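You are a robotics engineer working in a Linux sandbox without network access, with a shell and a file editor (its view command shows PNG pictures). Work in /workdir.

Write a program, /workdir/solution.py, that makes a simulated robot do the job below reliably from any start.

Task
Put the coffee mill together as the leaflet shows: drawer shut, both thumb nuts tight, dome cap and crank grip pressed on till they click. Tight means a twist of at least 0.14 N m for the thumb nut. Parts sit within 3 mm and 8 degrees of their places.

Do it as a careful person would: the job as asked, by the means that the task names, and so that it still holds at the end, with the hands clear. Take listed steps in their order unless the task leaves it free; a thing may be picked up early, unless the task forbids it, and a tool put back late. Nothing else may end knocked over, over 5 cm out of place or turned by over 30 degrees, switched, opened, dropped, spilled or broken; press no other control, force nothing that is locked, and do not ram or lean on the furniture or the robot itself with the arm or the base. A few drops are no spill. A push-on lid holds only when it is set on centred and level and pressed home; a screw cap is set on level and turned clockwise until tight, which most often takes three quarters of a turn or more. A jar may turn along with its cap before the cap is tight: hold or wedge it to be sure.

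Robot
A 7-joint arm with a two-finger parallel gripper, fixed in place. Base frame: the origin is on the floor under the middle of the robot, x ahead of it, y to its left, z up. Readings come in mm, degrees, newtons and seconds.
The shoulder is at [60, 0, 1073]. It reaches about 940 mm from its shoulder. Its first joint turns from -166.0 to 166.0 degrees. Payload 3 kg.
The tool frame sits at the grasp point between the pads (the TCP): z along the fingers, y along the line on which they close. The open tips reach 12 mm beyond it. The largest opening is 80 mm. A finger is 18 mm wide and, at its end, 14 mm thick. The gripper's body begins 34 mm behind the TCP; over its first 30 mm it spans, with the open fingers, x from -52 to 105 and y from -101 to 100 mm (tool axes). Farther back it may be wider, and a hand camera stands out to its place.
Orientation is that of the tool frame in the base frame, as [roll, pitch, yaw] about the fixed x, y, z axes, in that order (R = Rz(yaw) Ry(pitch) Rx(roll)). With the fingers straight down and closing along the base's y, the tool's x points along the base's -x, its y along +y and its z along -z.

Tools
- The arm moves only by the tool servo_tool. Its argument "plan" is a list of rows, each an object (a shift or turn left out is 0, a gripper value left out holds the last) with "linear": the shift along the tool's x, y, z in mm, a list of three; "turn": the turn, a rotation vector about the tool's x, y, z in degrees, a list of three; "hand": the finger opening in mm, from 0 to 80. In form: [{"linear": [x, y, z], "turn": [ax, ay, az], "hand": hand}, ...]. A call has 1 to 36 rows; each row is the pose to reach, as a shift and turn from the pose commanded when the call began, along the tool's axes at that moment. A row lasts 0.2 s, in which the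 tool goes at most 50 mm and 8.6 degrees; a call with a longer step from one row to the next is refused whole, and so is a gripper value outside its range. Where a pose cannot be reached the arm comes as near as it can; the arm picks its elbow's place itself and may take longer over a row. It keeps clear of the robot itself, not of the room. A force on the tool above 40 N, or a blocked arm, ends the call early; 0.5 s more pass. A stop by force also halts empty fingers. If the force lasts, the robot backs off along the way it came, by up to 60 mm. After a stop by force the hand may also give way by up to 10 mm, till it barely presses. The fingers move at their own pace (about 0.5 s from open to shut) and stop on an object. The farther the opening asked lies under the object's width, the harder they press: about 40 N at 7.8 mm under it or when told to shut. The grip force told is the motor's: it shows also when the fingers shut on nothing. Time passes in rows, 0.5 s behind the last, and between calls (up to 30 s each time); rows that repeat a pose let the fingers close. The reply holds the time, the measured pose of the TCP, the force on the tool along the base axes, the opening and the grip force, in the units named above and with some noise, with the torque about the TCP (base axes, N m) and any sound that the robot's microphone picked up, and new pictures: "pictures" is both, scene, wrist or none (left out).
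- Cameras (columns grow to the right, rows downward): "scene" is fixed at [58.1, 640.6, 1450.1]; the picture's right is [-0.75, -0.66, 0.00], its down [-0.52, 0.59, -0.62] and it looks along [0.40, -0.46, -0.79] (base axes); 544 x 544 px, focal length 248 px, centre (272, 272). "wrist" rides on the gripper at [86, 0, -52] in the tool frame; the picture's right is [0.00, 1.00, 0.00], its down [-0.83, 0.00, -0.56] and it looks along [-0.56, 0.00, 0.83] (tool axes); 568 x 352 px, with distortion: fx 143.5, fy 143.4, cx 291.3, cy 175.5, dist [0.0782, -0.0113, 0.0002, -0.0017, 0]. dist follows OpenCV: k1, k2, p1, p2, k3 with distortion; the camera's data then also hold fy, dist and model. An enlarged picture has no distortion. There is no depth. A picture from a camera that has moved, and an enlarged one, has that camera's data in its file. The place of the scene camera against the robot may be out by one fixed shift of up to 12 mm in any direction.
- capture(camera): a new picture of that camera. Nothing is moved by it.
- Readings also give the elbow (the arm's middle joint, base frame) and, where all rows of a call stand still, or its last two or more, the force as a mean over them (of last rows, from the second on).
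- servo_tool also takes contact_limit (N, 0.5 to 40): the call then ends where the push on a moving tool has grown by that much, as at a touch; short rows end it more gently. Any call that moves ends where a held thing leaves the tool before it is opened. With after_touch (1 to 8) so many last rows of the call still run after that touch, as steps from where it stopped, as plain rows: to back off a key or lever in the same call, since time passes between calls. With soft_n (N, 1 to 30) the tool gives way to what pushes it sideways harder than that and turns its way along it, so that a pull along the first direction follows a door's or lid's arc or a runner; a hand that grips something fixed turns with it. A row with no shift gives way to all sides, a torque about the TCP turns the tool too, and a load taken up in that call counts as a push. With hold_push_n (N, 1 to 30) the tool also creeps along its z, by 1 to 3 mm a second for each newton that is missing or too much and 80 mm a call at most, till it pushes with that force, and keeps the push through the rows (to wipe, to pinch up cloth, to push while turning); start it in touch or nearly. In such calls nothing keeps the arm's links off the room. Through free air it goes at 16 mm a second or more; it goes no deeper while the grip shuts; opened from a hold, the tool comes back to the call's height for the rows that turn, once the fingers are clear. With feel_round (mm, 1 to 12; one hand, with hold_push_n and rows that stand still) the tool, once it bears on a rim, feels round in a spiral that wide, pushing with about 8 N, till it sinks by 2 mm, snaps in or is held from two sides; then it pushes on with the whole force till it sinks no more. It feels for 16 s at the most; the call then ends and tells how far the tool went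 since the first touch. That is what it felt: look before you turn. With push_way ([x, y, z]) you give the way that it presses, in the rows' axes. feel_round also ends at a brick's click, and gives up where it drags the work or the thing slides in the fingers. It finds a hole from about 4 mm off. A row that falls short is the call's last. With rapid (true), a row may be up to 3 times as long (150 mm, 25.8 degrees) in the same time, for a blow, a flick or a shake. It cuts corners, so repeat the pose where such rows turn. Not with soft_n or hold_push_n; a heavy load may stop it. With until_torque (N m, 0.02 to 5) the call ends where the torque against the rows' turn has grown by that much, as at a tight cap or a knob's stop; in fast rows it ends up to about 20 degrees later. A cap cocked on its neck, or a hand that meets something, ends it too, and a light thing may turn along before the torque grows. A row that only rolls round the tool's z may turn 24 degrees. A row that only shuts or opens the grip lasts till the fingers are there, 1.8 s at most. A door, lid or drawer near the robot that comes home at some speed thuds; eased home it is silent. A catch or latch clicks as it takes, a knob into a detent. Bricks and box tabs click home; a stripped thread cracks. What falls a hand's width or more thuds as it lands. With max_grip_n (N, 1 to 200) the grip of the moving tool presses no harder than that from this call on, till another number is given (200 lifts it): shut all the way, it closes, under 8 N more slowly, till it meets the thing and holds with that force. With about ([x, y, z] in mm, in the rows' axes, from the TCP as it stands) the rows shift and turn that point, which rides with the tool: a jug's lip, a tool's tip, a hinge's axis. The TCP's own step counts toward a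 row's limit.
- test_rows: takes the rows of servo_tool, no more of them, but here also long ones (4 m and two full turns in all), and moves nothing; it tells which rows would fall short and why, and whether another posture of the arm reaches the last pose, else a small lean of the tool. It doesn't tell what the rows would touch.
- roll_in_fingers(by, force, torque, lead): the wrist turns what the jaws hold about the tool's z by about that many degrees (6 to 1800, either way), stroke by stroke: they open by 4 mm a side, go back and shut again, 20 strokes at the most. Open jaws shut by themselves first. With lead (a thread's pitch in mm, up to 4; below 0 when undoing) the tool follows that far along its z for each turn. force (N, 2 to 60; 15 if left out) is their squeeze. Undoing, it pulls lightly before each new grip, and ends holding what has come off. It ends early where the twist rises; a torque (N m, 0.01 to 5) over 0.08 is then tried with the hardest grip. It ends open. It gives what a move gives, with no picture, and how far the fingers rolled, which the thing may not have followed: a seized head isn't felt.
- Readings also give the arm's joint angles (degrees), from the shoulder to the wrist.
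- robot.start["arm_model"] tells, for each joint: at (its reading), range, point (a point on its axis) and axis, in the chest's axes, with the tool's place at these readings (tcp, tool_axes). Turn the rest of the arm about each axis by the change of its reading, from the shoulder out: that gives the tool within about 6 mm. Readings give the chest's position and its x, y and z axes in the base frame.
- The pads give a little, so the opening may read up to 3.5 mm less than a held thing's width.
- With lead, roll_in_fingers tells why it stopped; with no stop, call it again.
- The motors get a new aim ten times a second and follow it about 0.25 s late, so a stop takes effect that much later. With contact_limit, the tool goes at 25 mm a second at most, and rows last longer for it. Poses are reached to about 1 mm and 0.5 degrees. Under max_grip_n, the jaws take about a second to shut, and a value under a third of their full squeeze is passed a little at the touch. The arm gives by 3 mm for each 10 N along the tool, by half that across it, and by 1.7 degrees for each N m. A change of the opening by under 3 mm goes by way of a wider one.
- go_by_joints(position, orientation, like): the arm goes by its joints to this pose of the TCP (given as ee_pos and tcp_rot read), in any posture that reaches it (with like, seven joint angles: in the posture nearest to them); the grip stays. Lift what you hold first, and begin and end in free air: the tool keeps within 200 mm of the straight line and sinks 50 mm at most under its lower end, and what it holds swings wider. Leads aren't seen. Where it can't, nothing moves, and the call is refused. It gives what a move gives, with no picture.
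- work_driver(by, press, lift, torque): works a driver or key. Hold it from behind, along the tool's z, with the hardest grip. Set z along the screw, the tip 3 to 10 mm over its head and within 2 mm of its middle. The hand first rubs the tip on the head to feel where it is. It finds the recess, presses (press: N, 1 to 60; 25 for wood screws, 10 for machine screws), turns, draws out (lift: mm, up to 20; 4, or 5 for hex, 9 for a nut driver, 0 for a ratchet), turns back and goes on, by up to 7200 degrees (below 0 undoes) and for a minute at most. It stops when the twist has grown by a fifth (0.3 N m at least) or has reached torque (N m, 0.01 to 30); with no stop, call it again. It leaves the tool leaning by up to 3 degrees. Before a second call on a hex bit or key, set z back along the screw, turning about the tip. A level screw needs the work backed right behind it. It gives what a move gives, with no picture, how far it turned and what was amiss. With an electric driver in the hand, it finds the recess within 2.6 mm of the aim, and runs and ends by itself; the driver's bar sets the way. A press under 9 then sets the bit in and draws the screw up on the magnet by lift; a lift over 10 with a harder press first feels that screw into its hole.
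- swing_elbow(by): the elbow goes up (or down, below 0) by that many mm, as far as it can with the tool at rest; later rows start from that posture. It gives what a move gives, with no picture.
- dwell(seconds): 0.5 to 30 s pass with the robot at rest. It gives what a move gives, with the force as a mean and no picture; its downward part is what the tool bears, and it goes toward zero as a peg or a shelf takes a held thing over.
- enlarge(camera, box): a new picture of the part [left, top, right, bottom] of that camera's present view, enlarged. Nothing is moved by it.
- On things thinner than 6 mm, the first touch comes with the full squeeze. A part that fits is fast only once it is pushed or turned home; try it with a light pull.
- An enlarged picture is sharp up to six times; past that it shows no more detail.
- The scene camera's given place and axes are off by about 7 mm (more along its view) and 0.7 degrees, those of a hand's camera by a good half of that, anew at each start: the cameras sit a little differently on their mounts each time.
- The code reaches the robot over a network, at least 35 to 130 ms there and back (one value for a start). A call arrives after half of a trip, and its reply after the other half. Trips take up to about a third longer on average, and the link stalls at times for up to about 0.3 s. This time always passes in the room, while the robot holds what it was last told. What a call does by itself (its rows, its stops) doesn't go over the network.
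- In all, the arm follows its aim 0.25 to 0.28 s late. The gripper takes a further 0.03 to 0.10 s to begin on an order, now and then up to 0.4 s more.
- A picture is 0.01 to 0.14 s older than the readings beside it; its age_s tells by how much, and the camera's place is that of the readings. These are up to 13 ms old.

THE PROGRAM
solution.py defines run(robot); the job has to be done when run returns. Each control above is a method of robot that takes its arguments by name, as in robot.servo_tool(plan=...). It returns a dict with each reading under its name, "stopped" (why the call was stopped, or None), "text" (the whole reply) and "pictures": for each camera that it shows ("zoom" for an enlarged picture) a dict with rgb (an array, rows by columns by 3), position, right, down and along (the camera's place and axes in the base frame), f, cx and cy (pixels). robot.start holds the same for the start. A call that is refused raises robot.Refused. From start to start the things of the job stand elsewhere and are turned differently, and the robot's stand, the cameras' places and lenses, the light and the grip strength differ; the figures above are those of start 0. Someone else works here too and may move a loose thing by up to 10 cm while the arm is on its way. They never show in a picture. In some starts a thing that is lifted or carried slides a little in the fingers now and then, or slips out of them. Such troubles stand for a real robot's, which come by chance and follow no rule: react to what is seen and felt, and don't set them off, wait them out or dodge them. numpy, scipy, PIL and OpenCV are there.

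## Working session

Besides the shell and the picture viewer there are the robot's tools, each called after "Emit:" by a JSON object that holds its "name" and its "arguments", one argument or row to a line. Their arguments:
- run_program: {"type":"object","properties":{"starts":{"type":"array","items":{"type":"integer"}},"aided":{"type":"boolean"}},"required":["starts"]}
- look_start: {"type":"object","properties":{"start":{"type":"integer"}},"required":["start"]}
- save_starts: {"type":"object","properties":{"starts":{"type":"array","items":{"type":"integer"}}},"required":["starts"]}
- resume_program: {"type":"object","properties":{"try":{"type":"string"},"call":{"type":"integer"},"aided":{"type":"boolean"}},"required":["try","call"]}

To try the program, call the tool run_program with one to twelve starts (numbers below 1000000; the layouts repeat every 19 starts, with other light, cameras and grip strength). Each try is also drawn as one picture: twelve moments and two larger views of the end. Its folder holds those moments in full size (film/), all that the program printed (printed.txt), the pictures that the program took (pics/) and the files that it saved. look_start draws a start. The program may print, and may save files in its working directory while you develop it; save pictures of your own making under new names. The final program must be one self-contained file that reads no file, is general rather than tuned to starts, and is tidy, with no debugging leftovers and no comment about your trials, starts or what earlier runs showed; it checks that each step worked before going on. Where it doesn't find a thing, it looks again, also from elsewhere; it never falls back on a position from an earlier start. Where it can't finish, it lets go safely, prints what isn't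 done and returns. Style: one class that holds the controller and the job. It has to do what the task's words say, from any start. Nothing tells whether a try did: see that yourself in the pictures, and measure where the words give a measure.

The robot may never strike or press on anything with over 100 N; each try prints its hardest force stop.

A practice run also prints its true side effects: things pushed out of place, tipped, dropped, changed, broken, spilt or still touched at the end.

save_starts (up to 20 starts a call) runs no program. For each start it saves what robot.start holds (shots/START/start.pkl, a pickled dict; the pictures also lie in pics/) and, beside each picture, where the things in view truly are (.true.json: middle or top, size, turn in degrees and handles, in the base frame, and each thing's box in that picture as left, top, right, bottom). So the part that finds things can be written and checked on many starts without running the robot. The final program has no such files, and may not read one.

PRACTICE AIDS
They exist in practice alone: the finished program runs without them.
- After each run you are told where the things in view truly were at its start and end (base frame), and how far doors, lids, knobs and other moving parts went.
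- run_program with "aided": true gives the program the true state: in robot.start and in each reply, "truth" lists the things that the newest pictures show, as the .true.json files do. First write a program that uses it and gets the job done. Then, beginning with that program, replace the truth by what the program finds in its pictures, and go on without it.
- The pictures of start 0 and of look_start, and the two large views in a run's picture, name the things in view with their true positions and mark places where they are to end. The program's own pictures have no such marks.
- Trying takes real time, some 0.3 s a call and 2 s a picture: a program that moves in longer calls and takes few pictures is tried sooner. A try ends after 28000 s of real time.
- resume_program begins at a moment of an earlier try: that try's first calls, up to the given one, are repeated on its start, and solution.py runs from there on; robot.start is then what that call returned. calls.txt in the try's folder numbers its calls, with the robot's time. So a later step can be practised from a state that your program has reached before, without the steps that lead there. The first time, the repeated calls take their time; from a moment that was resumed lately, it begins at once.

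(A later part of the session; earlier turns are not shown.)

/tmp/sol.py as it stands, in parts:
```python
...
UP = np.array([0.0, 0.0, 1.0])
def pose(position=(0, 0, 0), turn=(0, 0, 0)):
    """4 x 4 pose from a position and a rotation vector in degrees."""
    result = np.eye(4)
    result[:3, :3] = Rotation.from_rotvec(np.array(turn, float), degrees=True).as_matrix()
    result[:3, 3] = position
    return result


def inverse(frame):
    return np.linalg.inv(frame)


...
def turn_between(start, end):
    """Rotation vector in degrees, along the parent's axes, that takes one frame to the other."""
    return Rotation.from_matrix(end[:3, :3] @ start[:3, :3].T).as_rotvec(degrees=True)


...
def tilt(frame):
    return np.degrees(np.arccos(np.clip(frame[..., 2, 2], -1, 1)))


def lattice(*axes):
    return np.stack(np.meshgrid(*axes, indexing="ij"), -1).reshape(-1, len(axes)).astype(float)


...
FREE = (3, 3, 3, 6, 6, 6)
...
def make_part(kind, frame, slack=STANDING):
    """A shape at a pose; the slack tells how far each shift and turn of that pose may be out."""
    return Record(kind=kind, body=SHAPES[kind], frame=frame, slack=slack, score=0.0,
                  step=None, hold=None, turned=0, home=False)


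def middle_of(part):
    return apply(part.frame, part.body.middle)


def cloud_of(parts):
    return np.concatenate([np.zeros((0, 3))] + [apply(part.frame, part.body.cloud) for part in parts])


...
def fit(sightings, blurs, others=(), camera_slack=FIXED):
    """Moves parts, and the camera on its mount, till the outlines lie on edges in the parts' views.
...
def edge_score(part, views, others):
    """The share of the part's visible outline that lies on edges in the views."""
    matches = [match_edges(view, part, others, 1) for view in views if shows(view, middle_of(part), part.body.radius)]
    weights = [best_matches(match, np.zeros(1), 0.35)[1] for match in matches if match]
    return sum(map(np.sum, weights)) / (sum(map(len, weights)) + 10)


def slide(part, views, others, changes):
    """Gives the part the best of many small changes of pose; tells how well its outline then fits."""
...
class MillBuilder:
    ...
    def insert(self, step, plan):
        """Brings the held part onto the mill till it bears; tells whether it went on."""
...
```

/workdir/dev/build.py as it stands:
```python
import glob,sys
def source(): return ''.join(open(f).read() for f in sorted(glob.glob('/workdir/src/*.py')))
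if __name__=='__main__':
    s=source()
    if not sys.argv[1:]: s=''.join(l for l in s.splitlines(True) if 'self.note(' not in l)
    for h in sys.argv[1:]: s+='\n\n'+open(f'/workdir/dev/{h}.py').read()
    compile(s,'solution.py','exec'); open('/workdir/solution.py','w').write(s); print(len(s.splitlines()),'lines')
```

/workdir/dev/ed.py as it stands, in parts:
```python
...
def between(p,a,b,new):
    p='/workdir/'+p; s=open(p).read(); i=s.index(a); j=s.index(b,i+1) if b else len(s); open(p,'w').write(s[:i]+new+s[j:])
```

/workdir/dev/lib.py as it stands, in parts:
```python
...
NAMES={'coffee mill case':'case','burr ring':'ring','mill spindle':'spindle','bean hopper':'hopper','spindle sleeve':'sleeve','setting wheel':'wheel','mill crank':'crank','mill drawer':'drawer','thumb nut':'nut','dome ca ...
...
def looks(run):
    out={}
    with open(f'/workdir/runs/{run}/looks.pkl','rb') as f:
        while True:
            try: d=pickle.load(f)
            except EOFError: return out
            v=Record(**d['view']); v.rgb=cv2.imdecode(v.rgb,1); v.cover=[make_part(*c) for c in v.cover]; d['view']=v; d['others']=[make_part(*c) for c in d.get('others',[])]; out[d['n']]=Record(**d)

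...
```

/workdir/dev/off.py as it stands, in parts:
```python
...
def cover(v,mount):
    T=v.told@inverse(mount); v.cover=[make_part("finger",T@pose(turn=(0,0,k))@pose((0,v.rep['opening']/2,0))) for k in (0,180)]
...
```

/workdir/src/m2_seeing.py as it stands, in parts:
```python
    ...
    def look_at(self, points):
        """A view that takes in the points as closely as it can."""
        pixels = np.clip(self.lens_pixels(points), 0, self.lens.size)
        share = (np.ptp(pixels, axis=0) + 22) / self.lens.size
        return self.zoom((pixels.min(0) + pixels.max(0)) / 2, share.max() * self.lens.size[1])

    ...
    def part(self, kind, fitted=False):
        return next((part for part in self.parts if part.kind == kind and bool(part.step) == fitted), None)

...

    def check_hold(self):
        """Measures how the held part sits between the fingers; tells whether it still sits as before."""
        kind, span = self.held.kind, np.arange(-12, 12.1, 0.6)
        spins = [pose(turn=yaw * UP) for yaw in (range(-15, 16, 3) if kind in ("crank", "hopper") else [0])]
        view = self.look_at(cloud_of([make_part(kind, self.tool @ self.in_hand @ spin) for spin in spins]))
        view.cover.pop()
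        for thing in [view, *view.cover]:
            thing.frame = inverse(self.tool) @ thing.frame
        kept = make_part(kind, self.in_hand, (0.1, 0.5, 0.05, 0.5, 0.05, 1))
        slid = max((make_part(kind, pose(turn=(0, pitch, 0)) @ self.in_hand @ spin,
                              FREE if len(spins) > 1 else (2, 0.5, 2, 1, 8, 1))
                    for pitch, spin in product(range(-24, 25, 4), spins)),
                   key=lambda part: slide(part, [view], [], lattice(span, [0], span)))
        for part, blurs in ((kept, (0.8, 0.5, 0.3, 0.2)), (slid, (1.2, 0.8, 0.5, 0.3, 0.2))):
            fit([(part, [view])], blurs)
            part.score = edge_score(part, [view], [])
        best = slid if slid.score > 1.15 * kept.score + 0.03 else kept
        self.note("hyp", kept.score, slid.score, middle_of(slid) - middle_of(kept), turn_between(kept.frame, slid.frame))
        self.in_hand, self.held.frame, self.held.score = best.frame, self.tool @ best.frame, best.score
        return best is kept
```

View /tmp/a.png

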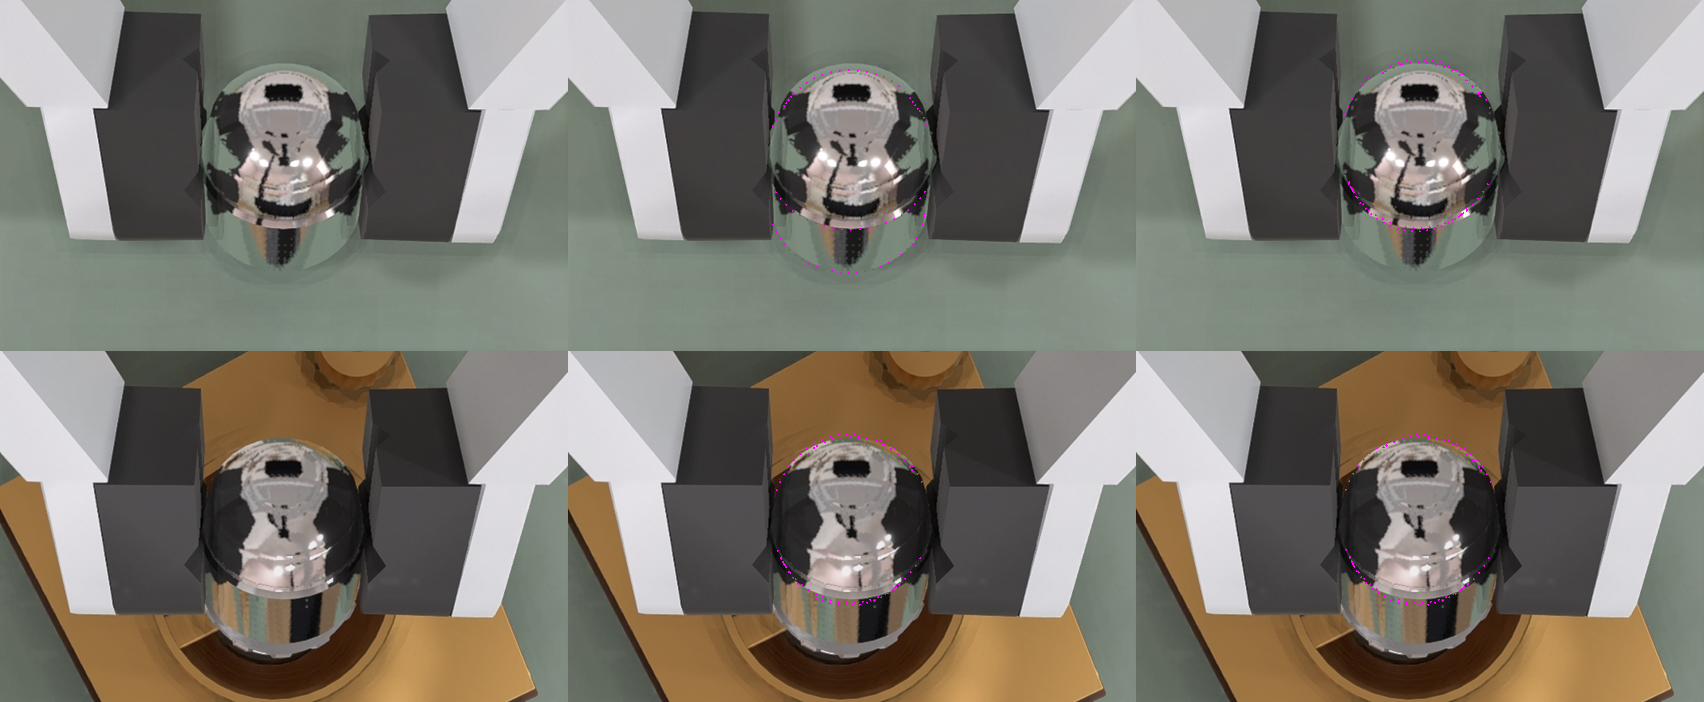

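```bash
cd /workdir && cat > dev/hyp.py <<'E'
import sys,glob,re,collections
import numpy as np
num=lambda l:[float(x) for x in re.findall(r'-?\d+\.?\d*(?:e[-+]\d+)?',l)]
D=collections.defaultdict(list)
for r in sys.argv[1:]:
  for d in sorted(glob.glob(f'/workdir/runs/{r}_start*')):
    h=None
    for l in open(d+'/log.txt'):
        w=l.split()
        if w and w[0]=='hyp': h=num(l)
        if w and w[0]=='hold' and h:
            D[w[2]].append(h[:2])
            if h[1]>1.15*h[0]+0.03: print(d[14:].replace('_start','/'),h[:2],np.round(h[2:5],1),np.round(h[5:]),w[1],w[2],re.sub(' +',' ',l[l.find('true-est')+8:].strip()))
for k,v in D.items():
    v=np.array(v); print(k,len(v),np.percentile(v[:,0],[0,5,25,50,100]).round(2),np.percentile(v[:,1]/v[:,0],[50,90,95,98]).round(2))
E
python3 dev/hyp.py 027 029 034 035
```

```text
027/10 [0.55, 0.68] [-0.8 -0.1 -0. ] [-0.  0. -0.] 93 drawer [ 0.39 -0.91 -0.31] tilt 0 0.27
027/10 [0.59, 0.74] [-1.5 -0.   0.6] [-0. -1.  0.] 621 nut [ 0.26 -2.47 0.83] tilt 0 0.96
027/10 [0.42, 0.57] [-1.8 -0.1  1.4] [ 0. -0.  0.] 910 crank [-0.96 -1.46 0.96] tilt 0 0.22
027/10 [0.52, 0.64] [ 0.7  0.1 -1. ] [-0.  3.  0.] 936 cap [ 0.46 -0.62 -0.94] tilt 0 3.34
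027/10 [0.54, 0.72] [-1.2 -0.   0.1] [ 0. -1.  0.] 991 grip [-0.77 0.08 -0.45] tilt 3 2.77
027/11 [0.38, 0.73] [-0.9  0.1  0.8] [ 0.  2. -0.] 75 drawer [ 0.57 0.45 -0.06] tilt 0 1.56
027/13 [0.5, 0.66] [ 0.  -0.2  0.5] [-0. -0. -0.] 106 drawer [-0.47 0.22 0.43] tilt 0 0.21
027/13 [0.52, 0.7] [-1.9  0.   0.9] [-0. -1. -0.] 305 nut [-1.59 1.18 0.67] tilt 0 1.11
027/13 [0.57, 0.79] [-1.1  0.   1.3] [ 0. -1. -0.] 563 nut [1.95 0.73 0.54] tilt 0 1.08
027/13 [0.47, 0.61] [-2.4 -0.3  0.8] [ 0. -0.  0.] 820 crank [-1.27 1.94 0.84] tilt 0 0.42
027/13 [0.36, 0.52] [ 1.2  0.2 -1.8] [ 0.  7. -0.] 847 cap [-0.86 1.76 -1.54] tilt 0 6.76
027/14 [0.59, 0.74] [-2.4  0.   1.2] [-0. -1. -0.] 218 nut [ 1.23 -1.21 1.41] tilt 0 0.79
027/14 [0.5, 0.71] [-2.9  0.1  1.5] [ 0.  0. -0.] 451 nut [-3.23 1.42 0.42] tilt 0 0.12
027/14 [0.33, 0.56] [ 4.  -3.6 -2.8] [-3.  1. -8.] 809 crank [-0.72 -0.9 0.08] tilt 1 1.96
027/14 [0.42, 0.59] [0.9 0.1 0. ] [-0.  3.  0.] 841 cap [ 0.35 0.45 -0.28] tilt 0 3.01
027/15 [0.5, 0.68] [-2.1  0.   1. ] [-0. -1. -0.] 488 nut [ 1.4 -1.94 1.1 ] tilt 0 0.94
027/15 [0.35, 0.74] [-0.2  0.3 -0.5] [-0. -0. -0.] 849 wheel [0.73 0.56 0.07] tilt 0 0.19
027/15 [0.41, 0.59] [ 1.3  0.  -1.6] [-0. -4. -0.] 901 cap [ 0.11 0.29 -1.78] tilt 0 3.46
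027/4 [0.6, 0.75] [-0.9 -0.   0.2] [ 0. -1.  0.] 731 sleeve [ 0.52 -0.34 0.03] tilt 0 0.66
027/4 [0.23, 0.64] [ 0.8  0.5 -2.2] [ 0.  3. -0.] 810 cap [ 0.3 0.35 -0.62] tilt 0 3.18
027/5 [0.37, 0.55] [-1.2  0.3 -0.3] [-0. -0.  0.] 92 drawer [ 0.84 0.47 -0.62] tilt 0 0.47
027/5 [0.46, 0.71] [-1.8 -0.1  0.7] [ 0. -1.  0.] 217 nut [-0.99 0.16 -0.33] tilt 0 0.91
027/5 [0.31, 0.58] [ 0.2 -0.4 -0.9] [-0. -3. -0.] 928 cap [ 0.93 0.39 -1.34] tilt 2 4.52
027/5 [0.39, 0.56] [-1.2 -0.2  0.2] [-0. -0. -0.] 964 grip [ 0.42 -1.4 -0.3 ] tilt 0 0.50
027/9 [0.62, 0.8] [ 0.  -0.1 -0.5] [-0.  0. -0.] 189 hopper [ 0.83 -0.61 -1.21] tilt 0 0.26
027/9 [0.39, 0.63] [0.3 0.1 0.2] [ 0. -2. -0.] 634 nut [1.43 0.56 2.51] tilt 90 88.78
027/9 [0.36, 0.58] [ 2.4 -0.1 -2.2] [ 0. 10. -0.] 988 cap [ 1.57 1.99 -2.56] tilt 0 9.77
027/9 [0.44, 0.56] [-1.7 -0.3  1. ] [ 0. -6. -0.] 996 cap [ 1. -0.45 -1.44] tilt 10 5.62
029/16 [0.48, 0.6] [-1.1  0.1 -0.4] [-0.  0.  0.] 73 drawer [ 0.94 0.55 -0.65] tilt 0 0.69
029/16 [0.31, 0.74] [-0.6 -0.2 -0.2] [-0. -0. -0.] 197 nut [-0.45 0.55 -0.42] tilt 0 0.25
029/16 [0.36, 0.7] [-0.4 -0.  -0.7] [-0.  0.  0.] 812 grip [-0.14 0.92 -1.99] tilt 0 0.07
029/17 [0.49, 0.61] [-1.6  0.   0.4] [ 0.  0. -0.] 247 spindle [0.98 0.18 0.25] tilt 0 0.10
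029/17 [0.41, 0.68] [-0.8  0.1 -0.1] [-0. -1. -0.] 1437 sleeve [-0.04 0.53 -0.05] tilt 1 0.66
029/17 [0.35, 0.54] [-0.9 -0.2 -0.4] [-0. -1. -0.] 1490 crank [-0.92 -0.25 -0.11] tilt 0 0.59
029/17 [0.62, 0.77] [-0.3 -0.  -0.2] [-0. -2. -0.] 1594 grip [-0.07 0.27 -0.23] tilt 6 5.66
029/17 [0.24, 0.77] [ 0.1 -0.  -1.8] [-0. -0. -0.] 1609 grip [ 0.01 0.77 -0.93] tilt 3 3.32
029/18 [0.35, 0.57] [-1.4 -0.3  3.6] [-1.  3.  0.] 1192 crank [-0.78 -0.85 -0.13] tilt 4 3.55
029/18 [0.28, 0.79] [-0.  0. -2.] [ 0. -0. -0.] 1269 grip [ 0.4 -0.94 -0.9 ] tilt 4 3.50
029/19 [0.44, 0.56] [-1.3  0.1 -0.1] [0. 0. 0.] 165 drawer [ 1.45 0.1 -0.11] tilt 0 0.34
029/19 [0.37, 0.73] [-0.4 -0.2 -0.4] [-0.  0. -0.] 291 nut [ 0.48 -0.9 -0.22] tilt 0 0.14
029/19 [0.63, 0.76] [-0.3  0.  -0.1] [0. 0. 0.] 518 nut [ 0.87 -0.41 0.06] tilt 0 0.09
029/19 [0.29, 0.59] [ 5.4 -5.  -3.6] [ -5.   2. -13.] 801 crank [-0.16 -0.32 -1.68] tilt 0 1.50
029/19 [0.23, 0.66] [-0.6 -0.4 -0.7] [-0. -1. -0.] 830 cap [ 1.38 -0.96 -0.11] tilt 1 0.75
029/21 [0.32, 0.44] [1.8 0.  3.5] [-0.  3.  0.] 163 spindle [ 1.5 0.97 -9.04] tilt 0 2.62
029/21 [0.36, 0.48] [-1.5 -0.1  5.1] [-0. -0.  0.] 167 spindle [-0.7 0.58 -5.98] tilt 3 0.34
029/21 [0.37, 0.49] [0.7 0.  3. ] [ 0. -1. -0.] 191 spindle [-1.07 -0.09 -3.3 ] tilt 1 0.75
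029/21 [0.48, 0.63] [ 0.7 -0.1 -0.1] [-0. -0. -0.] 805 wheel [-0.6 0.75 -0.87] tilt 0 0.14
029/21 [0.51, 0.62] [ 0.8  0.2 -0.2] [-0.  5.  0.] 865 cap [-1.74 0.52 -0.11] tilt 0 0.36
029/22 [0.46, 0.81] [-0.4 -0.1 -0.5] [-0.  0.  0.] 847 grip [-0.24 -0.74 -0.78] tilt 0 0.54
029/25 [0.45, 0.55] [-1.1 -0.  -0. ] [ 0. -0. -0.] 158 drawer [-0.28 1.46 0.21] tilt 0 0.15
029/25 [0.29, 0.64] [0.2 0.  2.6] [0. 5. 0.] 376 drawer [-0.04 0.91 -0.32] tilt 4 4.62
029/25 [0.21, 0.56] [ 1.4 -0.4  1.6] [0. 2. 0.] 382 drawer [ 0.04 1.45 -0.63] tilt 2 1.60
029/25 [0.31, 0.39] [-0.7 -0.  -0.1] [ 0. -0. -0.] 451 spindle [-1.21 0.36 -0.67] tilt 0 0.29
029/26 [0.46, 0.72] [-0.2 -0.  -0.4] [-0.  0. -0.] 133 ring [ 0.05 1.01 -1.14] tilt 0 0.09
029/27 [0.46, 0.74] [-0.2  0.  -0.5] [-0. -0.  0.] 459 nut [-0.01 -0.84 -1.38] tilt 0 0.31
029/27 [0.23, 0.72] [ 0.1 -0.1  2.1] [-0. -0. -0.] 691 sleeve [ 0.16 -0.49 -1.63] tilt 0 0.16
029/27 [0.33, 0.57] [0.8 0.6 0.5] [-0.  2.  3.] 744 crank [-0.31 -0.94 -0.45] tilt 2 2.08
029/27 [0.18, 0.59] [-4.1 -0.1  0.2] [-0.  4.  0.] 772 cap [ 2.31 -0.28 -2.28] tilt 0 3.76
029/27 [0.3, 0.57] [-2.5  0.   1.6] [ 0.  7. -0.] 786 cap [-0.04 -0.82 -1.58] tilt 7 7.60
029/27 [0.65, 0.79] [ 0.1 -0.  -0.4] [-0.  0. -0.] 820 grip [ 0.13 -0.35 -1.77] tilt 0 0.26
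029/30 [0.68, 0.84] [ 0.5 -0.1  0.2] [ 0.  0. -0.] 194 hopper [-0.03 0.39 -1.08] tilt 0 0.09
029/30 [0.57, 0.78] [-0.8  0.1  0.1] [ 0. -1.  0.] 775 sleeve [-0.1 -0.65 -0.64] tilt 0 0.73
034/1 [0.61, 0.76] [-0.5 -0.1 -0.2] [0. 0. 0.] 99 cap [-0.98 0.21 -0.11] tilt 0 0.05
034/1 [0.45, 0.75] [ 0.3  0.2 -0.7] [ 0. -0.  0.] 954 sleeve [-1.12 -0.15 -1.15] tilt 0 0.45
034/1 [0.46, 0.65] [ 0.  -0.2  0.6] [-1.  1.  1.] 1167 grip [-0.61 0.37 -1.85] tilt 79 78.33
034/12 [0.24, 0.54] [ 0.8 -0.1  8.5] [ 0. 12. -0.] 220 drawer [3.37 0.09 6.4 ] tilt 4 12.05
034/12 [0.59, 0.71] [-0.5  0.  -0.2] [ 0.  1. -0.] 238 drawer [-0.46 -1.21 -0.4 ] tilt 0 0.49
034/12 [0.3, 0.69] [1.6 0.1 2. ] [-0.  5.  0.] 246 drawer [ 0.78 -0.51 -0.81] tilt 4 4.30
034/12 [0.41, 0.55] [-1.  -0.  -0.4] [-0.  1. -0.] 954 spindle [ 0.92 -1.73 -1.54] tilt 1 0.94
034/12 [0.57, 0.69] [-0.1 -0.   0.5] [-0. -1.  0.] 1254 nut [-0.09 -0.33 -1.27] tilt 90 88.25
034/12 [0.36, 0.53] [ 3.9 -0.5 -0.7] [-0.  8. -0.] 1283 nut [-0.16 1.04 -3.05] tilt 3 7.86
034/12 [0.56, 0.8] [-3.8 -0.1  1.8] [ -0. -11.  -0.] 1329 nut [ 0.38 -0.11 -0.07] tilt 13 10.39
034/12 [0.45, 0.66] [ 0.2 -0.  -0.6] [-0. -1. -0.] 1648 sleeve [ 0.35 -0.5 -0.98] tilt 0 0.87
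034/12 [0.51, 0.63] [ 0.7 -0.3 -0.2] [-0.  8. -0.] 1804 cap [-0.57 -1.06 0.11] tilt 0 8.39
034/12 [0.54, 0.68] [-0.5 -0.  -0.1] [ 0. -0. -0.] 1861 grip [-0.3 -0.43 -1.32] tilt 0 0.06
034/14 [0.43, 0.53] [ 4.2 -0.  -6.8] [ 0. -6. -0.] 357 spindle [-5.21 2.91 -1.46] tilt 2 5.51
034/14 [0.64, 0.82] [-0.5 -0.  -0.3] [-0. -0.  0.] 385 hopper [ 0.95 -0.79 -0.75] tilt 0 0.03
034/14 [0.22, 0.7] [-4.9 -0.1  5.3] [ 3. -0. -3.] 389 hopper [-0.02 -0.79 -0.97] tilt 0 0.21
034/14 [0.32, 0.55] [ 3.7 -2.8 -2.3] [-3.  0. -7.] 1684 crank [ 0.49 0.24 -1.51] tilt 0 0.30
034/14 [0.35, 0.65] [ 0.5  0.1 -1. ] [ 0.  5. -0.] 1721 cap [-0.48 -0.04 -1.62] tilt 0 5.02
034/14 [0.2, 0.6] [-0.7  0.   2. ] [ 0. -0. -0.] 1806 cap [-0.8 -1.47 -0.15] tilt 1 0.26
034/15 [0.42, 0.52] [-1.3  0.  -0.4] [-0. -1.  0.] 173 drawer [ 2.16 0.24 -0.74] tilt 0 0.39
034/15 [0.56, 0.69] [-0.   0.1 -0.3] [-0. -1.  0.] 781 sleeve [ 0.98 -0.28 -0.3 ] tilt 0 0.93
034/15 [0.33, 0.7] [-0.2  0.4 -0.5] [ 0.  0. -0.] 875 wheel [-0.11 1.13 -0.38] tilt 0 0.34
034/2 [0.54, 0.72] [ 0.2 -0.  -0.8] [0. 1. 0.] 98 grip [-0.9 0.03 -1.36] tilt 1 0.94
034/2 [0.42, 0.72] [-0.6 -0.4 -0.3] [-0.  1.  0.] 916 sleeve [-0.15 0.24 -0.47] tilt 90 90.42
034/2 [0.26, 0.73] [-0.7 -0.2 -1. ] [-0.  0. -0.] 932 sleeve [-0.79 0.38 -1.03] tilt 90 90.39
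034/2 [0.36, 0.73] [-0.7 -0.3 -0.5] [0. 0. 0.] 1090 sleeve [-0.51 0.26 -1.08] tilt 90 90.44
034/2 [0.58, 0.72] [ 0.4 -0.  -0.8] [ 0. -3.  0.] 1106 sleeve [-0.4 0.28 -0.38] tilt 93 86.98
034/2 [0.36, 0.73] [-0.1 -0.2 -0.9] [0. 0. 0.] 1125 sleeve [-0.15 -0.46 -1. ] tilt 90 90.21
034/2 [0.18, 0.57] [-5.2  0.2  0. ] [-0. 22.  0.] 1158 sleeve [ 3.19 -2.03 2.69] tilt 80 112.33
034/2 [0.14, 0.27] [ 0.4 -0.1  6.2] [-0.  0.  0.] 1179 sleeve [1.72 0.06 0.92] tilt 0 89.66
034/2 [0.18, 0.26] [-9.  -0.   6.9] [ -0. -26.  -0.] 1196 sleeve [-5.06 0.03 6.17] tilt 0 116.59
034/2 [0.23, 0.35] [ 2.3  0.  -5.5] [  0. -12.  -0.] 1214 sleeve [ 2.58 -0.2 -9.79] tilt 0 102.40
034/2 [0.26, 0.71] [ 0.2 -0.1  1.4] [-0. -1.  0.] 1340 sleeve [-0.32 -0.4 -0.57] tilt 0 0.98
034/2 [0.3, 0.69] [-0.1 -0.4 -0.8] [ 0. -0.  0.] 1434 wheel [-0.16 0.45 -1.36] tilt 0 0.22
034/2 [0.35, 0.65] [-3.9 -2.9  1.4] [ 2. -1.  6.] 1623 crank [-0.54 -0.91 -0.71] tilt 1 0.80
034/4 [0.36, 0.62] [ 1.2  0.1 -2.3] [-0.  3.  0.] 347 spindle [ 0.74 0.32 -0.53] tilt 94 95.13
034/4 [0.46, 0.62] [ 0.3  0.  -1.6] [0. 1. 0.] 365 spindle [-0.32 0.68 -1.06] tilt 94 95.08
034/4 [0.45, 0.59] [ 0.2  0.  -0.7] [0. 3. 0.] 383 spindle [-0.61 0.01 -0.67] tilt 94 96.74
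034/4 [0.44, 0.61] [-0.2  0.  -1.2] [-0.  2.  0.] 401 spindle [ 0.43 0.66 -0.47] tilt 94 95.76
034/4 [0.42, 0.61] [ 0.1  0.  -1.1] [0. 2. 0.] 419 spindle [-0.72 1.15 0.15] tilt 94 96.23
034/4 [0.43, 0.6] [ 0.2 -0.  -0.9] [-0.  2.  0.] 437 spindle [-0.24 0.21 -0.16] tilt 94 96.03
034/4 [0.47, 0.59] [ 0.1 -0.  -0.7] [0. 3. 0.] 456 spindle [ 0.46 0.47 -0.03] tilt 94 96.29
034/4 [0.44, 0.58] [ 0.2  0.  -0.8] [0. 3. 0.] 474 spindle [0.18 0.9 0.6 ] tilt 94 96.73
034/4 [0.43, 0.58] [ 0.2 -0.  -0.6] [0. 3. 0.] 492 spindle [-0.21 -0.25 0.47] tilt 94 96.96
034/4 [0.43, 0.6] [-0.1 -0.  -0.8] [-0.  2. -0.] 510 spindle [ 0.54 0.08 -0.05] tilt 94 95.68
034/4 [0.46, 0.59] [-2.6 -0.1  2. ] [ 0. -0. -0.] 698 spindle [ 1.53 -0.23 -1.58] tilt 2 0.36
034/5 [0.5, 0.62] [ 0.1  0.1 -0.5] [ 0. -0.  0.] 96 cap [ 1.05 -0.44 -0.55] tilt 0 0.23
034/5 [0.38, 0.54] [-1.4  0.2 -0.5] [-0.  1.  0.] 239 drawer [ 0.3 0.24 -0.45] tilt 0 0.67
034/5 [0.28, 0.43] [ 3.2  0.4 -1.3] [ 0. -8. -0.] 755 nut [ 2.39 6.59 -1.43] tilt 180 7.94
034/9 [0.44, 0.72] [-0.2 -0.1 -0.7] [-0. -0. -0.] 96 grip [ 0.69 -0.28 -0.89] tilt 0 0.04
035/101 [0.27, 0.68] [ 0.  -0.1  3.1] [-0.  5.  0.] 513 drawer [ 0.19 0.61 -0.65] tilt 5 5.26
035/101 [0.47, 0.8] [-1.6  0.4  0.6] [ 1. -0. -1.] 1260 wheel [-0.04 0.22 -1.22] tilt 1 0.52
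035/101 [0.45, 0.62] [-0.8 -0.6 -0.8] [ 0.  1. -0.] 1287 crank [-0.57 0.32 -0.56] tilt 0 0.79
035/101 [0.44, 0.59] [-0.   0.4  1.4] [ 0. -2.  0.] 1292 crank [-0.54 0.53 -1.05] tilt 3 1.89
035/101 [0.5, 0.62] [-0.1  0.3  1.2] [-1. -2.  0.] 1297 crank [-0.2 0.02 -1.25] tilt 3 2.04
035/101 [0.42, 0.56] [ 1.3  0.3 -1.3] [ 0. 10. -0.] 1325 cap [-1.36 1.59 -2.27] tilt 0 9.73
035/101 [0.37, 0.62] [ 0.5  0.5 -1.2] [0. 5. 0.] 1426 cap [-0.98 0.29 -0.99] tilt 0 5.10
035/102 [0.52, 0.76] [-0.1 -0.  -0.5] [ 0.  1. -0.] 874 grip [-0.25 -0.65 -0.2 ] tilt 0 0.85
035/103 [0.29, 0.54] [2.2 1.2 1.1] [-1.  3.  6.] 842 crank [-0.29 -1.88 -0.19] tilt 1 2.61
035/103 [0.14, 0.69] [-8.4  0.1  1.7] [-0. -1.  0.] 870 cap [ 1.36 0.05 -1.81] tilt 0 0.92
035/105 [0.04, 0.3] [-0.2 -0.1 -1.2] [-0.  0. -0.] 213 ring [-1.4 0.96 -0.65] tilt 180 0.60
035/105 [0.36, 0.54] [-1.9 -0.1  3.7] [0. 4. 0.] 837 crank [-0.85 1.13 0.82] tilt 5 4.18
035/105 [0.5, 0.62] [-7.8 -0.2  3.8] [ -0. -31.   0.] 863 cap [-4.98 -4.18 6.23] tilt 0 30.87
035/106 [0.52, 0.7] [-1.1  0.   0.3] [ 0.  1. -0.] 74 drawer [ 0.34 0.41 -0.16] tilt 0 0.82
035/106 [0.44, 0.54] [-0.6 -0.1  0.1] [ 0. -0.  0.] 775 sleeve [ 0.39 -0.11 -0.68] tilt 0 0.25
035/106 [0.35, 0.73] [-0.3 -0.4 -0.4] [-0.  0. -0.] 803 wheel [ 0.49 0.92 -0.19] tilt 0 0.24
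035/106 [0.43, 0.63] [-0.8  0.2  0.6] [-1.  1.  0.] 829 crank [ 1.05 0.15 -0.16] tilt 0 1.11
035/106 [0.55, 0.68] [ 0.4 -0.2 -0.8] [-0. -1. -0.] 856 cap [ 1.49 -0.34 -0.7 ] tilt 0 0.54
035/108 [0.53, 0.71] [-0.2 -0.  -0.3] [-0. -0. -0.] 240 nut [-0.96 -0.08 -0.43] tilt 0 0.19
035/108 [0.44, 0.54] [ 1.1  0.  -1.2] [ 0.  3. -0.] 764 sleeve [-0.36 0.12 -0.88] tilt 0 0.41
035/108 [0.38, 0.57] [-0.3 -0.  -0.4] [ 0. -1.  0.] 852 cap [ 0.72 -0.52 -0.37] tilt 1 0.82
035/108 [0.46, 0.8] [-0.9 -0.2 -0.2] [-1.  1.  0.] 887 grip [-0.29 0.06 -0.59] tilt 1 0.75
035/111 [0.51, 0.64] [-1.5  0.   0.1] [-0.  0.  0.] 79 drawer [ 0.03 0.19 -0.51] tilt 0 0.23
035/111 [0.59, 0.74] [ 0.  -0.  -0.4] [-0.  0. -0.] 823 grip [ 0.1 0.42 -0.51] tilt 0 0.19
035/113 [0.48, 0.69] [-1.2 -0.1  0.3] [-0. -0. -0.] 859 nut [-0.77 -0.36 -1.07] tilt 0 0.31
035/113 [0.55, 0.67] [ 0.  -0.1 -0.3] [-0. -0. -0.] 1177 cap [ 0.13 0.29 -0.71] tilt 0 0.44
035/113 [0.49, 0.77] [-0.6  0.1 -0.4] [ 0.  1. -0.] 1210 grip [ 0.4 0.42 -1.05] tilt 0 1.45
035/114 [0.47, 0.71] [-0.4 -0.  -0.2] [0. 0. 0.] 218 nut [-0.72 0.35 -0.39] tilt 0 0.38
035/114 [0.52, 0.69] [ 2.  -0.1 -1. ] [-0.  0. -0.] 800 wheel [-1.26 0.29 -0.79] tilt 0 0.16
035/114 [0.31, 0.56] [ 4.2 -3.1 -2.9] [-2.  1. -7.] 826 crank [-0.32 -0.2 -0.72] tilt 1 1.79
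035/114 [0.37, 0.64] [-0.7  0.2 -0.2] [-0. -1. -0.] 854 cap [ 0.76 -0.04 0.41] tilt 0 0.53
035/114 [0.57, 0.7] [-0.2  0.  -0.2] [ 0.  0. -0.] 904 grip [-0.27 -0.19 -1.04] tilt 0 0.01
035/117 [0.41, 0.65] [-0.6  0.3 -0.7] [ 0. -0.  0.] 113 drawer [ 0.74 -0.78 0. ] tilt 0 0.16
035/117 [0.53, 0.65] [ 0.6 -0.1 -0.6] [ 0.  6. -0.] 855 cap [ 0.21 0.2 -0.9 ] tilt 0 5.58
035/120 [0.5, 0.65] [-0.6  0.   0.3] [ 0.  0. -0.] 97 drawer [ 0.81 -0.15 0.75] tilt 0 0.28
035/120 [0.3, 0.81] [-0.9  0.2 -1.2] [-1.  0. -1.] 191 hopper [-0.58 -0.63 0.02] tilt 0 0.03
035/120 [0.18, 0.77] [-2.4  0.3  0.5] [-0. -1.  0.] 773 wheel [-1.03 -0.86 -0.01] tilt 1 0.59
035/120 [0.38, 0.65] [-0.2  0.2 -0.5] [-0.  0.  0.] 828 cap [ 0.29 -0.59 -0.2 ] tilt 1 0.38
035/121 [0.52, 0.72] [-0.3  0.  -0.2] [-0.  0.  0.] 565 nut [ 0.23 -1.16 0.19] tilt 0 0.08
035/121 [0.18, 0.64] [-0.6  4.7  0.2] [ 0. -2. -8.] 858 crank [6.3 5.83 0.26] tilt 0 1.73
035/121 [0.34, 0.63] [ 0.5 -0.3 -1. ] [-0.  5.  0.] 895 cap [ 0.55 -0.64 -0.65] tilt 0 5.01
035/121 [0.43, 0.74] [-0.5  0.  -0.7] [0. 0. 0.] 936 grip [ 0.49 -0.24 -0.79] tilt 1 0.49
drawer 129 [0.21 0.38 0.52 0.58 0.7 ] [1.08 1.26 1.55 2.27]
ring 118 [0.04 0.64 0.72 0.77 0.88] [1.01 1.06 1.1  1.15]
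spindle 133 [0.31 0.37 0.45 0.5  0.64] [1.04 1.28 1.35 1.4 ]
hopper 108 [0.22 0.64 0.69 0.73 0.84] [1.01 1.09 1.12 1.29]
nut 349 [0.25 0.48 0.64 0.69 0.85] [1.01 1.14 1.25 1.47]
sleeve 123 [0.14 0.26 0.61 0.66 0.79] [1.03 1.43 1.91 2.77]
wheel 102 [0.18 0.47 0.66 0.72 0.84] [1.03 1.16 1.68 2.12]
crank 105 [0.18 0.33 0.49 0.56 0.64] [1.05 1.49 1.73 1.86]
cap 143 [0.14 0.34 0.52 0.56 0.71] [1.04 1.44 1.86 2.89]
grip 121 [0.24 0.46 0.62 0.7  0.78] [1.04 1.33 1.64 1.87]
```

```bash
cd /workdir && export OMP_NUM_THREADS=1 OPENBLAS_NUM_THREADS=1 && cat dev/ed.py && ls runs | sed 's/_start.*//' | sort | uniq -c | tail -12 && df -h . | tail -1 && cat > dev/he.py <<'E'
import sys,os; sys.path.insert(0,'/workdir/dev')
from lib import *
import collections
from multiprocessing import Pool
class B(MillBuilder):
    tool=np.eye(4)
    def __init__(s): pass
    def note(s,*a): s.last=a
def one(r):
    out=[]
    for n,d in looks(r).items():
        if d.tag!='hold' or (KINDS and d.kind not in KINDS): continue
        b=B(); b.held=make_part(d.kind,d.before); b.in_hand=d.before; d.view.cover.append(None); b.look_at=lambda p:d.view
        same=b.check_hold(); p=make_part(d.kind,d.tool@b.in_hand); o=make_part(d.kind,d.tool@d.after)
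        t=[x for x in d.truth if NAMES.get(x['name'])==d.kind and 'centre' in x]
        if not t: continue
        t=min(t,key=lambda x:norm(middle_of(p)-x['centre']))
        e=lambda p:np.r_[t['centre']-middle_of(p),min(abs(t['tilt']-tilt(p.frame)),abs(180-t['tilt']-tilt(p.frame)))]
        out.append((r,n,d.kind,same,e(o),e(p),b.held.score))
    return out
KINDS=sys.argv[1].split(',') if sys.argv[1]!='all' else None
R=[os.path.basename(d) for r in sys.argv[2:] for d in sorted(glob.glob(f'/workdir/runs/{r}_start*')) if os.path.exists(d+'/looks.pkl')]
with Pool(2) as P: O=sum(P.map(one,R,1),[])
D=collections.defaultdict(list)
for r,n,k,same,eo,ep,sc in O:
    D[k].append([norm(eo[:2]),norm(ep[:2]),eo[3],ep[3],same])
    if norm((eo-ep)[:3])>0.8 or abs(eo[3]-ep[3])>2: print(r,n,k,same,'old',eo.round(1),'new',ep.round(1),round(sc,2))
for k,v in D.items(): v=np.array(v); print(k,len(v),'mean',v.mean(0),'p95',np.percentile(v[:,:4],95,axis=0))
E
python3 - <<'E'
import sys; sys.path.insert(0,'dev')
from ed import *
between('src/m2_seeing.py','    def check_hold(self):',None,'''    def check_hold(self):
        """Measures how the held part sits between the fingers; tells whether it still sits as before.

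        It is taken to have shifted, or to have swung too, only where that fits the view clearly better."""
        kind, span = self.held.kind, np.arange(-12, 12.1, 0.6)
        spins = [pose(turn=yaw * UP) for yaw in (range(-15, 16, 3) if kind in ("crank", "hopper") else [0])]
        view = self.look_at(cloud_of([make_part(kind, self.tool @ self.in_hand @ spin) for spin in spins]))
        view.cover.pop()
        for thing in [view, *view.cover]:
            thing.frame = inverse(self.tool) @ thing.frame

        def settled(part, blurs=(1.2, 0.8, 0.5, 0.3, 0.2)):
            fit([(part, [view])], blurs)
            swing = abs(turn_between(self.in_hand, part.frame)[1])
            part.score = edge_score(part, [view], []) * (1 - 0.008 * swing)
            return part

        best = kept = settled(make_part(kind, self.in_hand, (0.1, 0.5, 0.05, 0.5, 0.05, 1)), (0.8, 0.5, 0.3, 0.2))
        for pitches, give in (([0], 0.1), (range(-24, 25, 4), 8)):
            guesses = [make_part(kind, pose(turn=(0, pitch, 0)) @ self.in_hand @ spin,
                                 FREE if len(spins) > 1 else (2, 0.5, 2, 1, give, 1))
                       for pitch, spin in product(pitches, spins)]
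            slid = settled(max(guesses, key=lambda guess: slide(guess, [view], [], lattice(span, [0], span))))
            self.note("hyp", best.score, slid.score, middle_of(slid) - middle_of(kept), turn_between(kept.frame, slid.frame))
            best = slid if slid.score > 1.15 * best.score + 0.03 else best
        self.in_hand, self.held.frame, self.held.score = best.frame, self.tool @ best.frame, best.score
        return best is kept
''')
E
time python3 dev/he.py all 029 034 035
```

```text
def sub(p,a,b):
    p='/workdir/'+p; s=open(p).read(); assert s.count(a)==1,(p,s.count(a),a); open(p,'w').write(s.replace(a,b))
def between(p,a,b,new):
    p='/workdir/'+p; s=open(p).read(); i=s.index(a); j=s.index(b,i+1) if b else len(s); open(p,'w').write(s[:i]+new+s[j:])
      1 023
      1 024
      1 025
      8 026
      8 027
      1 028
     10 029
      2 030
      6 031
      4 033
      8 034
     12 035
/dev/vda        252G   14G   68G  17% /
029_start18 1192 crank False old [-0.8 -0.9 -0.1  0.4] new [-5.3  7.8 -1.2  1.8] 0.52
029_start21 163 spindle False old [ 1.5  1.  -9.   2.6] new [ 2.8  1.2 -7.6  0.1] 0.46
029_start21 191 spindle False old [-1.1 -0.1 -3.3  0.2] new [-1.6 -0.  -2.6  0.6] 0.46
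029_start25 158 drawer False old [-0.3  1.5  0.2  0.1] new [0.3 0.7 0.2 0.2] 0.56
029_start27 772 cap False old [ 2.3 -0.3 -2.3  3.8] new [-0.  -0.8 -1.5  0.3] 0.64
029_start27 786 cap False old [-0.  -0.8 -1.6  0.6] new [ 0.2 -3.9 -1.   6.7] 0.49
034_start12 1283 nut False old [-0.2  1.  -3.   4.9] new [ 1.  -0.1 -6.8  2.8] 0.44
034_start12 1329 nut False old [ 0.4 -0.1 -0.1  2.6] new [-0.2  1.2  0.2 12.7] 0.77
034_start12 1804 cap True old [-0.6 -1.1  0.1  8.4] new [-1.2 -1.5  0.4  0. ] 0.52
034_start14 357 spindle True old [-5.2  2.9 -1.5  3.5] new [ 1.8 -0.9 -0.8  1.7] 0.44
034_start14 1721 cap False old [-0.5 -0.  -1.6  5. ] new [-0.4  0.  -1.6  0.3] 0.68
034_start2 1196 sleeve False old [-5.1  0.   6.2 63.4] new [  6.8  -0.5 -15.3  89.9] 0.26
034_start2 1214 sleeve False old [ 2.6 -0.2 -9.8 77.6] new [-4.5  0.   5.2 90. ] 0.34
034_start4 383 spindle False old [-0.6  0.  -0.7  2.7] new [ 0.8 -0.3 -2.   0.1] 0.56
034_start4 401 spindle False old [ 0.4  0.7 -0.5  1.8] new [ 1.3  0.5 -1.2  0.1] 0.57
034_start4 419 spindle False old [-0.7  1.2  0.2  2.2] new [ 0.   1.  -1.   0.1] 0.58
034_start4 437 spindle False old [-0.2  0.2 -0.2  2. ] new [ 0.6  0.1 -1.3  0.1] 0.57
034_start4 474 spindle False old [0.2 0.9 0.6 2.7] new [ 1.3  0.7 -0.8  0. ] 0.57
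034_start4 492 spindle False old [-0.2 -0.2  0.5  3. ] new [ 0.9 -0.4 -1.2  0. ] 0.57
034_start4 510 spindle False old [ 0.5  0.1 -0.   1.7] new [ 1.5 -0.1 -0.9  0.1] 0.57
034_start5 755 nut False old [ 2.4  6.6 -1.4  7.9] new [-0.1 -0.6  7.6  0.3] 0.4
034_start5 779 nut True old [ 2.3  4.2 -0.8  3.9] new [ 2.8  5.8 -2.  14.5] 0.34
035_start101 1297 crank True old [-0.2  0.  -1.2  1. ] new [-0.4 -0.2 -2.5  2.9] 0.51
035_start101 1325 cap False old [-1.4  1.6 -2.3  9.7] new [-0.7  0.2 -1.3  0.2] 0.64
035_start101 1426 cap False old [-1.   0.3 -1.   5.1] new [-1.6  0.4 -0.5  0.2] 0.69
035_start103 876 cap False old [ 1.6  0.  -2.3  0.8] new [-1.  -0.5 -1.2  0.7] 0.68
035_start103 886 cap False old [ 1.2  0.1 -1.6  0.8] new [-1.5 -0.4 -0.6  0.9] 0.68
035_start105 213 ring False old [-1.4  1.  -0.7  0.6] new [-1.1  0.3 -0.1  0.4] 0.3
035_start105 863 cap False old [-5.  -4.2  6.2 30.9] new [-0.1  1.3 -2.   0.2] 0.6
035_start117 855 cap True old [ 0.2  0.2 -0.9  5.6] new [ 0.1 -0.4 -0.3  0.1] 0.54
035_start121 895 cap False old [ 0.5 -0.6 -0.6  5. ] new [ 0.4 -1.3 -0.2  0.1] 0.67
drawer 106 mean [1.02 1.01 0.34 0.34 0.88] p95 [2.16 2.16 0.66 0.63]
ring 97 mean [0.78 0.77 0.26 0.26 0.98] p95 [1.27 1.24 0.77 0.77]
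spindle 112 mean [0.96 0.97 0.66 0.5  0.85] p95 [1.87 1.88 2.69 1.86]
hopper 86 mean [0.71 0.71 0.16 0.16 0.95] p95 [1.24 1.23 0.3  0.3 ]
nut 239 mean [0.98 0.97 1.15 1.2  0.95] p95 [1.62 1.56 9.58 9.74]
sleeve 102 mean [0.81 0.85 4.4  4.75 0.82] p95 [ 1.53  1.53 11.76 11.76]
wheel 81 mean [0.76 0.74 0.24 0.23 0.9 ] p95 [1.36 1.32 0.54 0.54]
crank 84 mean [1.13 1.23 0.54 0.59 0.85] p95 [1.89 2.41 1.64 1.72]
cap 115 mean [1.31 1.28 3.8  3.22 0.83] p95 [2.32 2.31 9.92 9.92]
grip 97 mean [0.72 0.72 0.45 0.44 0.84] p95 [1.34 1.34 1.36 1.34]
real	8m30.951s
user	16m26.133s
sys	0m12.888s
```

```bash
cd /workdir && export OMP_NUM_THREADS=1 OPENBLAS_NUM_THREADS=1 && python3 - <<'E'
import sys; sys.path.insert(0,'dev')
from ed import *
between('src/m2_seeing.py','    def check_hold(self):',None,'''    def check_hold(self):
        """Measures how the held part sits between the fingers; tells whether it still sits as before.

        It is taken to have slid only where that fits the view clearly better, and a wide swing counts as unlikely."""
        kind, span = self.held.kind, np.arange(-12, 12.1, 0.6)
        spins = [pose(turn=yaw * UP) for yaw in (range(-15, 16, 3) if kind in ("crank", "hopper") else [0])]
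        view = self.look_at(cloud_of([make_part(kind, self.tool @ self.in_hand @ spin) for spin in spins]))
        view.cover.pop()
        for thing in [view, *view.cover]:
            thing.frame = inverse(self.tool) @ thing.frame
        kept = make_part(kind, self.in_hand, (0.1, 0.5, 0.05, 0.5, 0.05, 1))
        guesses = [max((make_part(kind, pose(turn=(0, pitch, 0)) @ self.in_hand @ spin,
                                  FREE if len(spins) > 1 else (2, 0.5, 2, 1, give, 1))
                        for pitch, spin in product(pitches, spins)),
                       key=lambda part: slide(part, [view], [], lattice(span, [0], span)))
                   for pitches, give in (([0], 0.1), (range(-24, 25, 4), 8))]
        for part in [kept] + guesses:
            fit([(part, [view])], (1.2, 0.8, 0.5, 0.3, 0.2)[part is kept:])
            part.score = edge_score(part, [view], []) * (1 - (turn_between(self.in_hand, part.frame)[1] / 60) ** 2)
        slid = max(guesses, key=lambda part: part.score)
        best = slid if slid.score > 1.15 * kept.score + 0.03 else kept
        self.note("hyp", kept.score, slid.score, middle_of(slid) - middle_of(kept), turn_between(kept.frame, slid.frame))
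        self.in_hand, self.held.frame, self.held.score = best.frame, self.tool @ best.frame, best.score
        return best is kept
''')
E
time python3 dev/he.py cap,crank,spindle 027 029 034 035
```

```text
027_start10 936 cap False old [ 0.5 -0.6 -1.   3.3] new [ 0.1 -1.4 -0.4  0.4] 0.67
027_start13 847 cap False old [-0.9  1.8 -1.6  6.8] new [-0.  -0.  -0.2  0.5] 0.62
027_start14 841 cap False old [ 0.4  0.5 -0.4  3. ] new [-0.7  0.5  0.4  0.2] 0.66
027_start15 901 cap False old [ 0.1  0.3 -1.9  3.5] new [ 1.5  0.4 -0.8  0.7] 0.59
027_start4 810 cap False old [ 0.3  0.4 -0.7  3.2] new [ 0.3 -0.5 -0.1  0.1] 0.7
027_start5 928 cap False old [ 0.9  0.4 -1.4  2.5] new [ 0.6 -0.6 -0.6  2. ] 0.6
027_start9 988 cap False old [ 1.6  2.  -2.6  9.8] new [-0.2 -0.4 -0.6  0.1] 0.65
027_start9 996 cap True old [ 1.  -0.5 -1.5  4.4] new [ 2.7  0.3 -2.2  9.8] 0.49
029_start21 163 spindle False old [ 1.5  1.  -9.   2.6] new [ 2.8  1.2 -7.6  0.1] 0.46
029_start27 772 cap False old [ 2.3 -0.3 -2.3  3.8] new [-0.  -0.8 -1.5  0.3] 0.64
034_start12 1804 cap False old [-0.6 -1.1  0.1  8.4] new [ 1.  -0.9 -1.6  0. ] 0.63
034_start14 357 spindle True old [-5.2  2.9 -1.5  3.5] new [ 1.8 -0.9 -0.8  1.7] 0.44
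034_start14 1721 cap False old [-0.5 -0.  -1.6  5. ] new [-0.4  0.  -1.6  0.3] 0.67
035_start101 1325 cap False old [-1.4  1.6 -2.3  9.7] new [-0.8  0.2 -1.3  0.2] 0.64
035_start101 1426 cap False old [-1.   0.3 -1.   5.1] new [-1.6  0.5 -0.5  0.2] 0.69
035_start103 876 cap False old [ 1.6  0.  -2.3  0.8] new [-0.9 -0.5 -1.3  0.7] 0.67
035_start103 886 cap False old [ 1.2  0.1 -1.6  0.8] new [-1.  -0.3 -0.8  0.3] 0.67
035_start105 863 cap True old [-5.  -4.2  6.2 30.9] new [-0.8  0.5  0.2  0.3] 0.5
035_start117 829 crank False old [ 0.8 -0.5 -0.5  0.3] new [5.1 6.8 1.4 2.1] 0.6
035_start117 855 cap True old [ 0.2  0.2 -0.9  5.6] new [ 0.1 -0.4 -0.3  0.1] 0.55
035_start121 895 cap False old [ 0.5 -0.6 -0.6  5. ] new [ 0.4 -1.3 -0.2  0.1] 0.65
spindle 133 mean [0.96 0.94 0.6  0.57 0.87] p95 [1.81 1.86 2.64 2.25]
crank 105 mean [1.08 1.15 0.5  0.52 0.83] p95 [1.89 2.23 1.59 1.65]
cap 143 mean [1.28 1.22 3.82 3.16 0.8 ] p95 [2.34 2.3  9.91 9.9 ]
real	3m28.206s
user	6m30.875s
sys	0m13.807s
```

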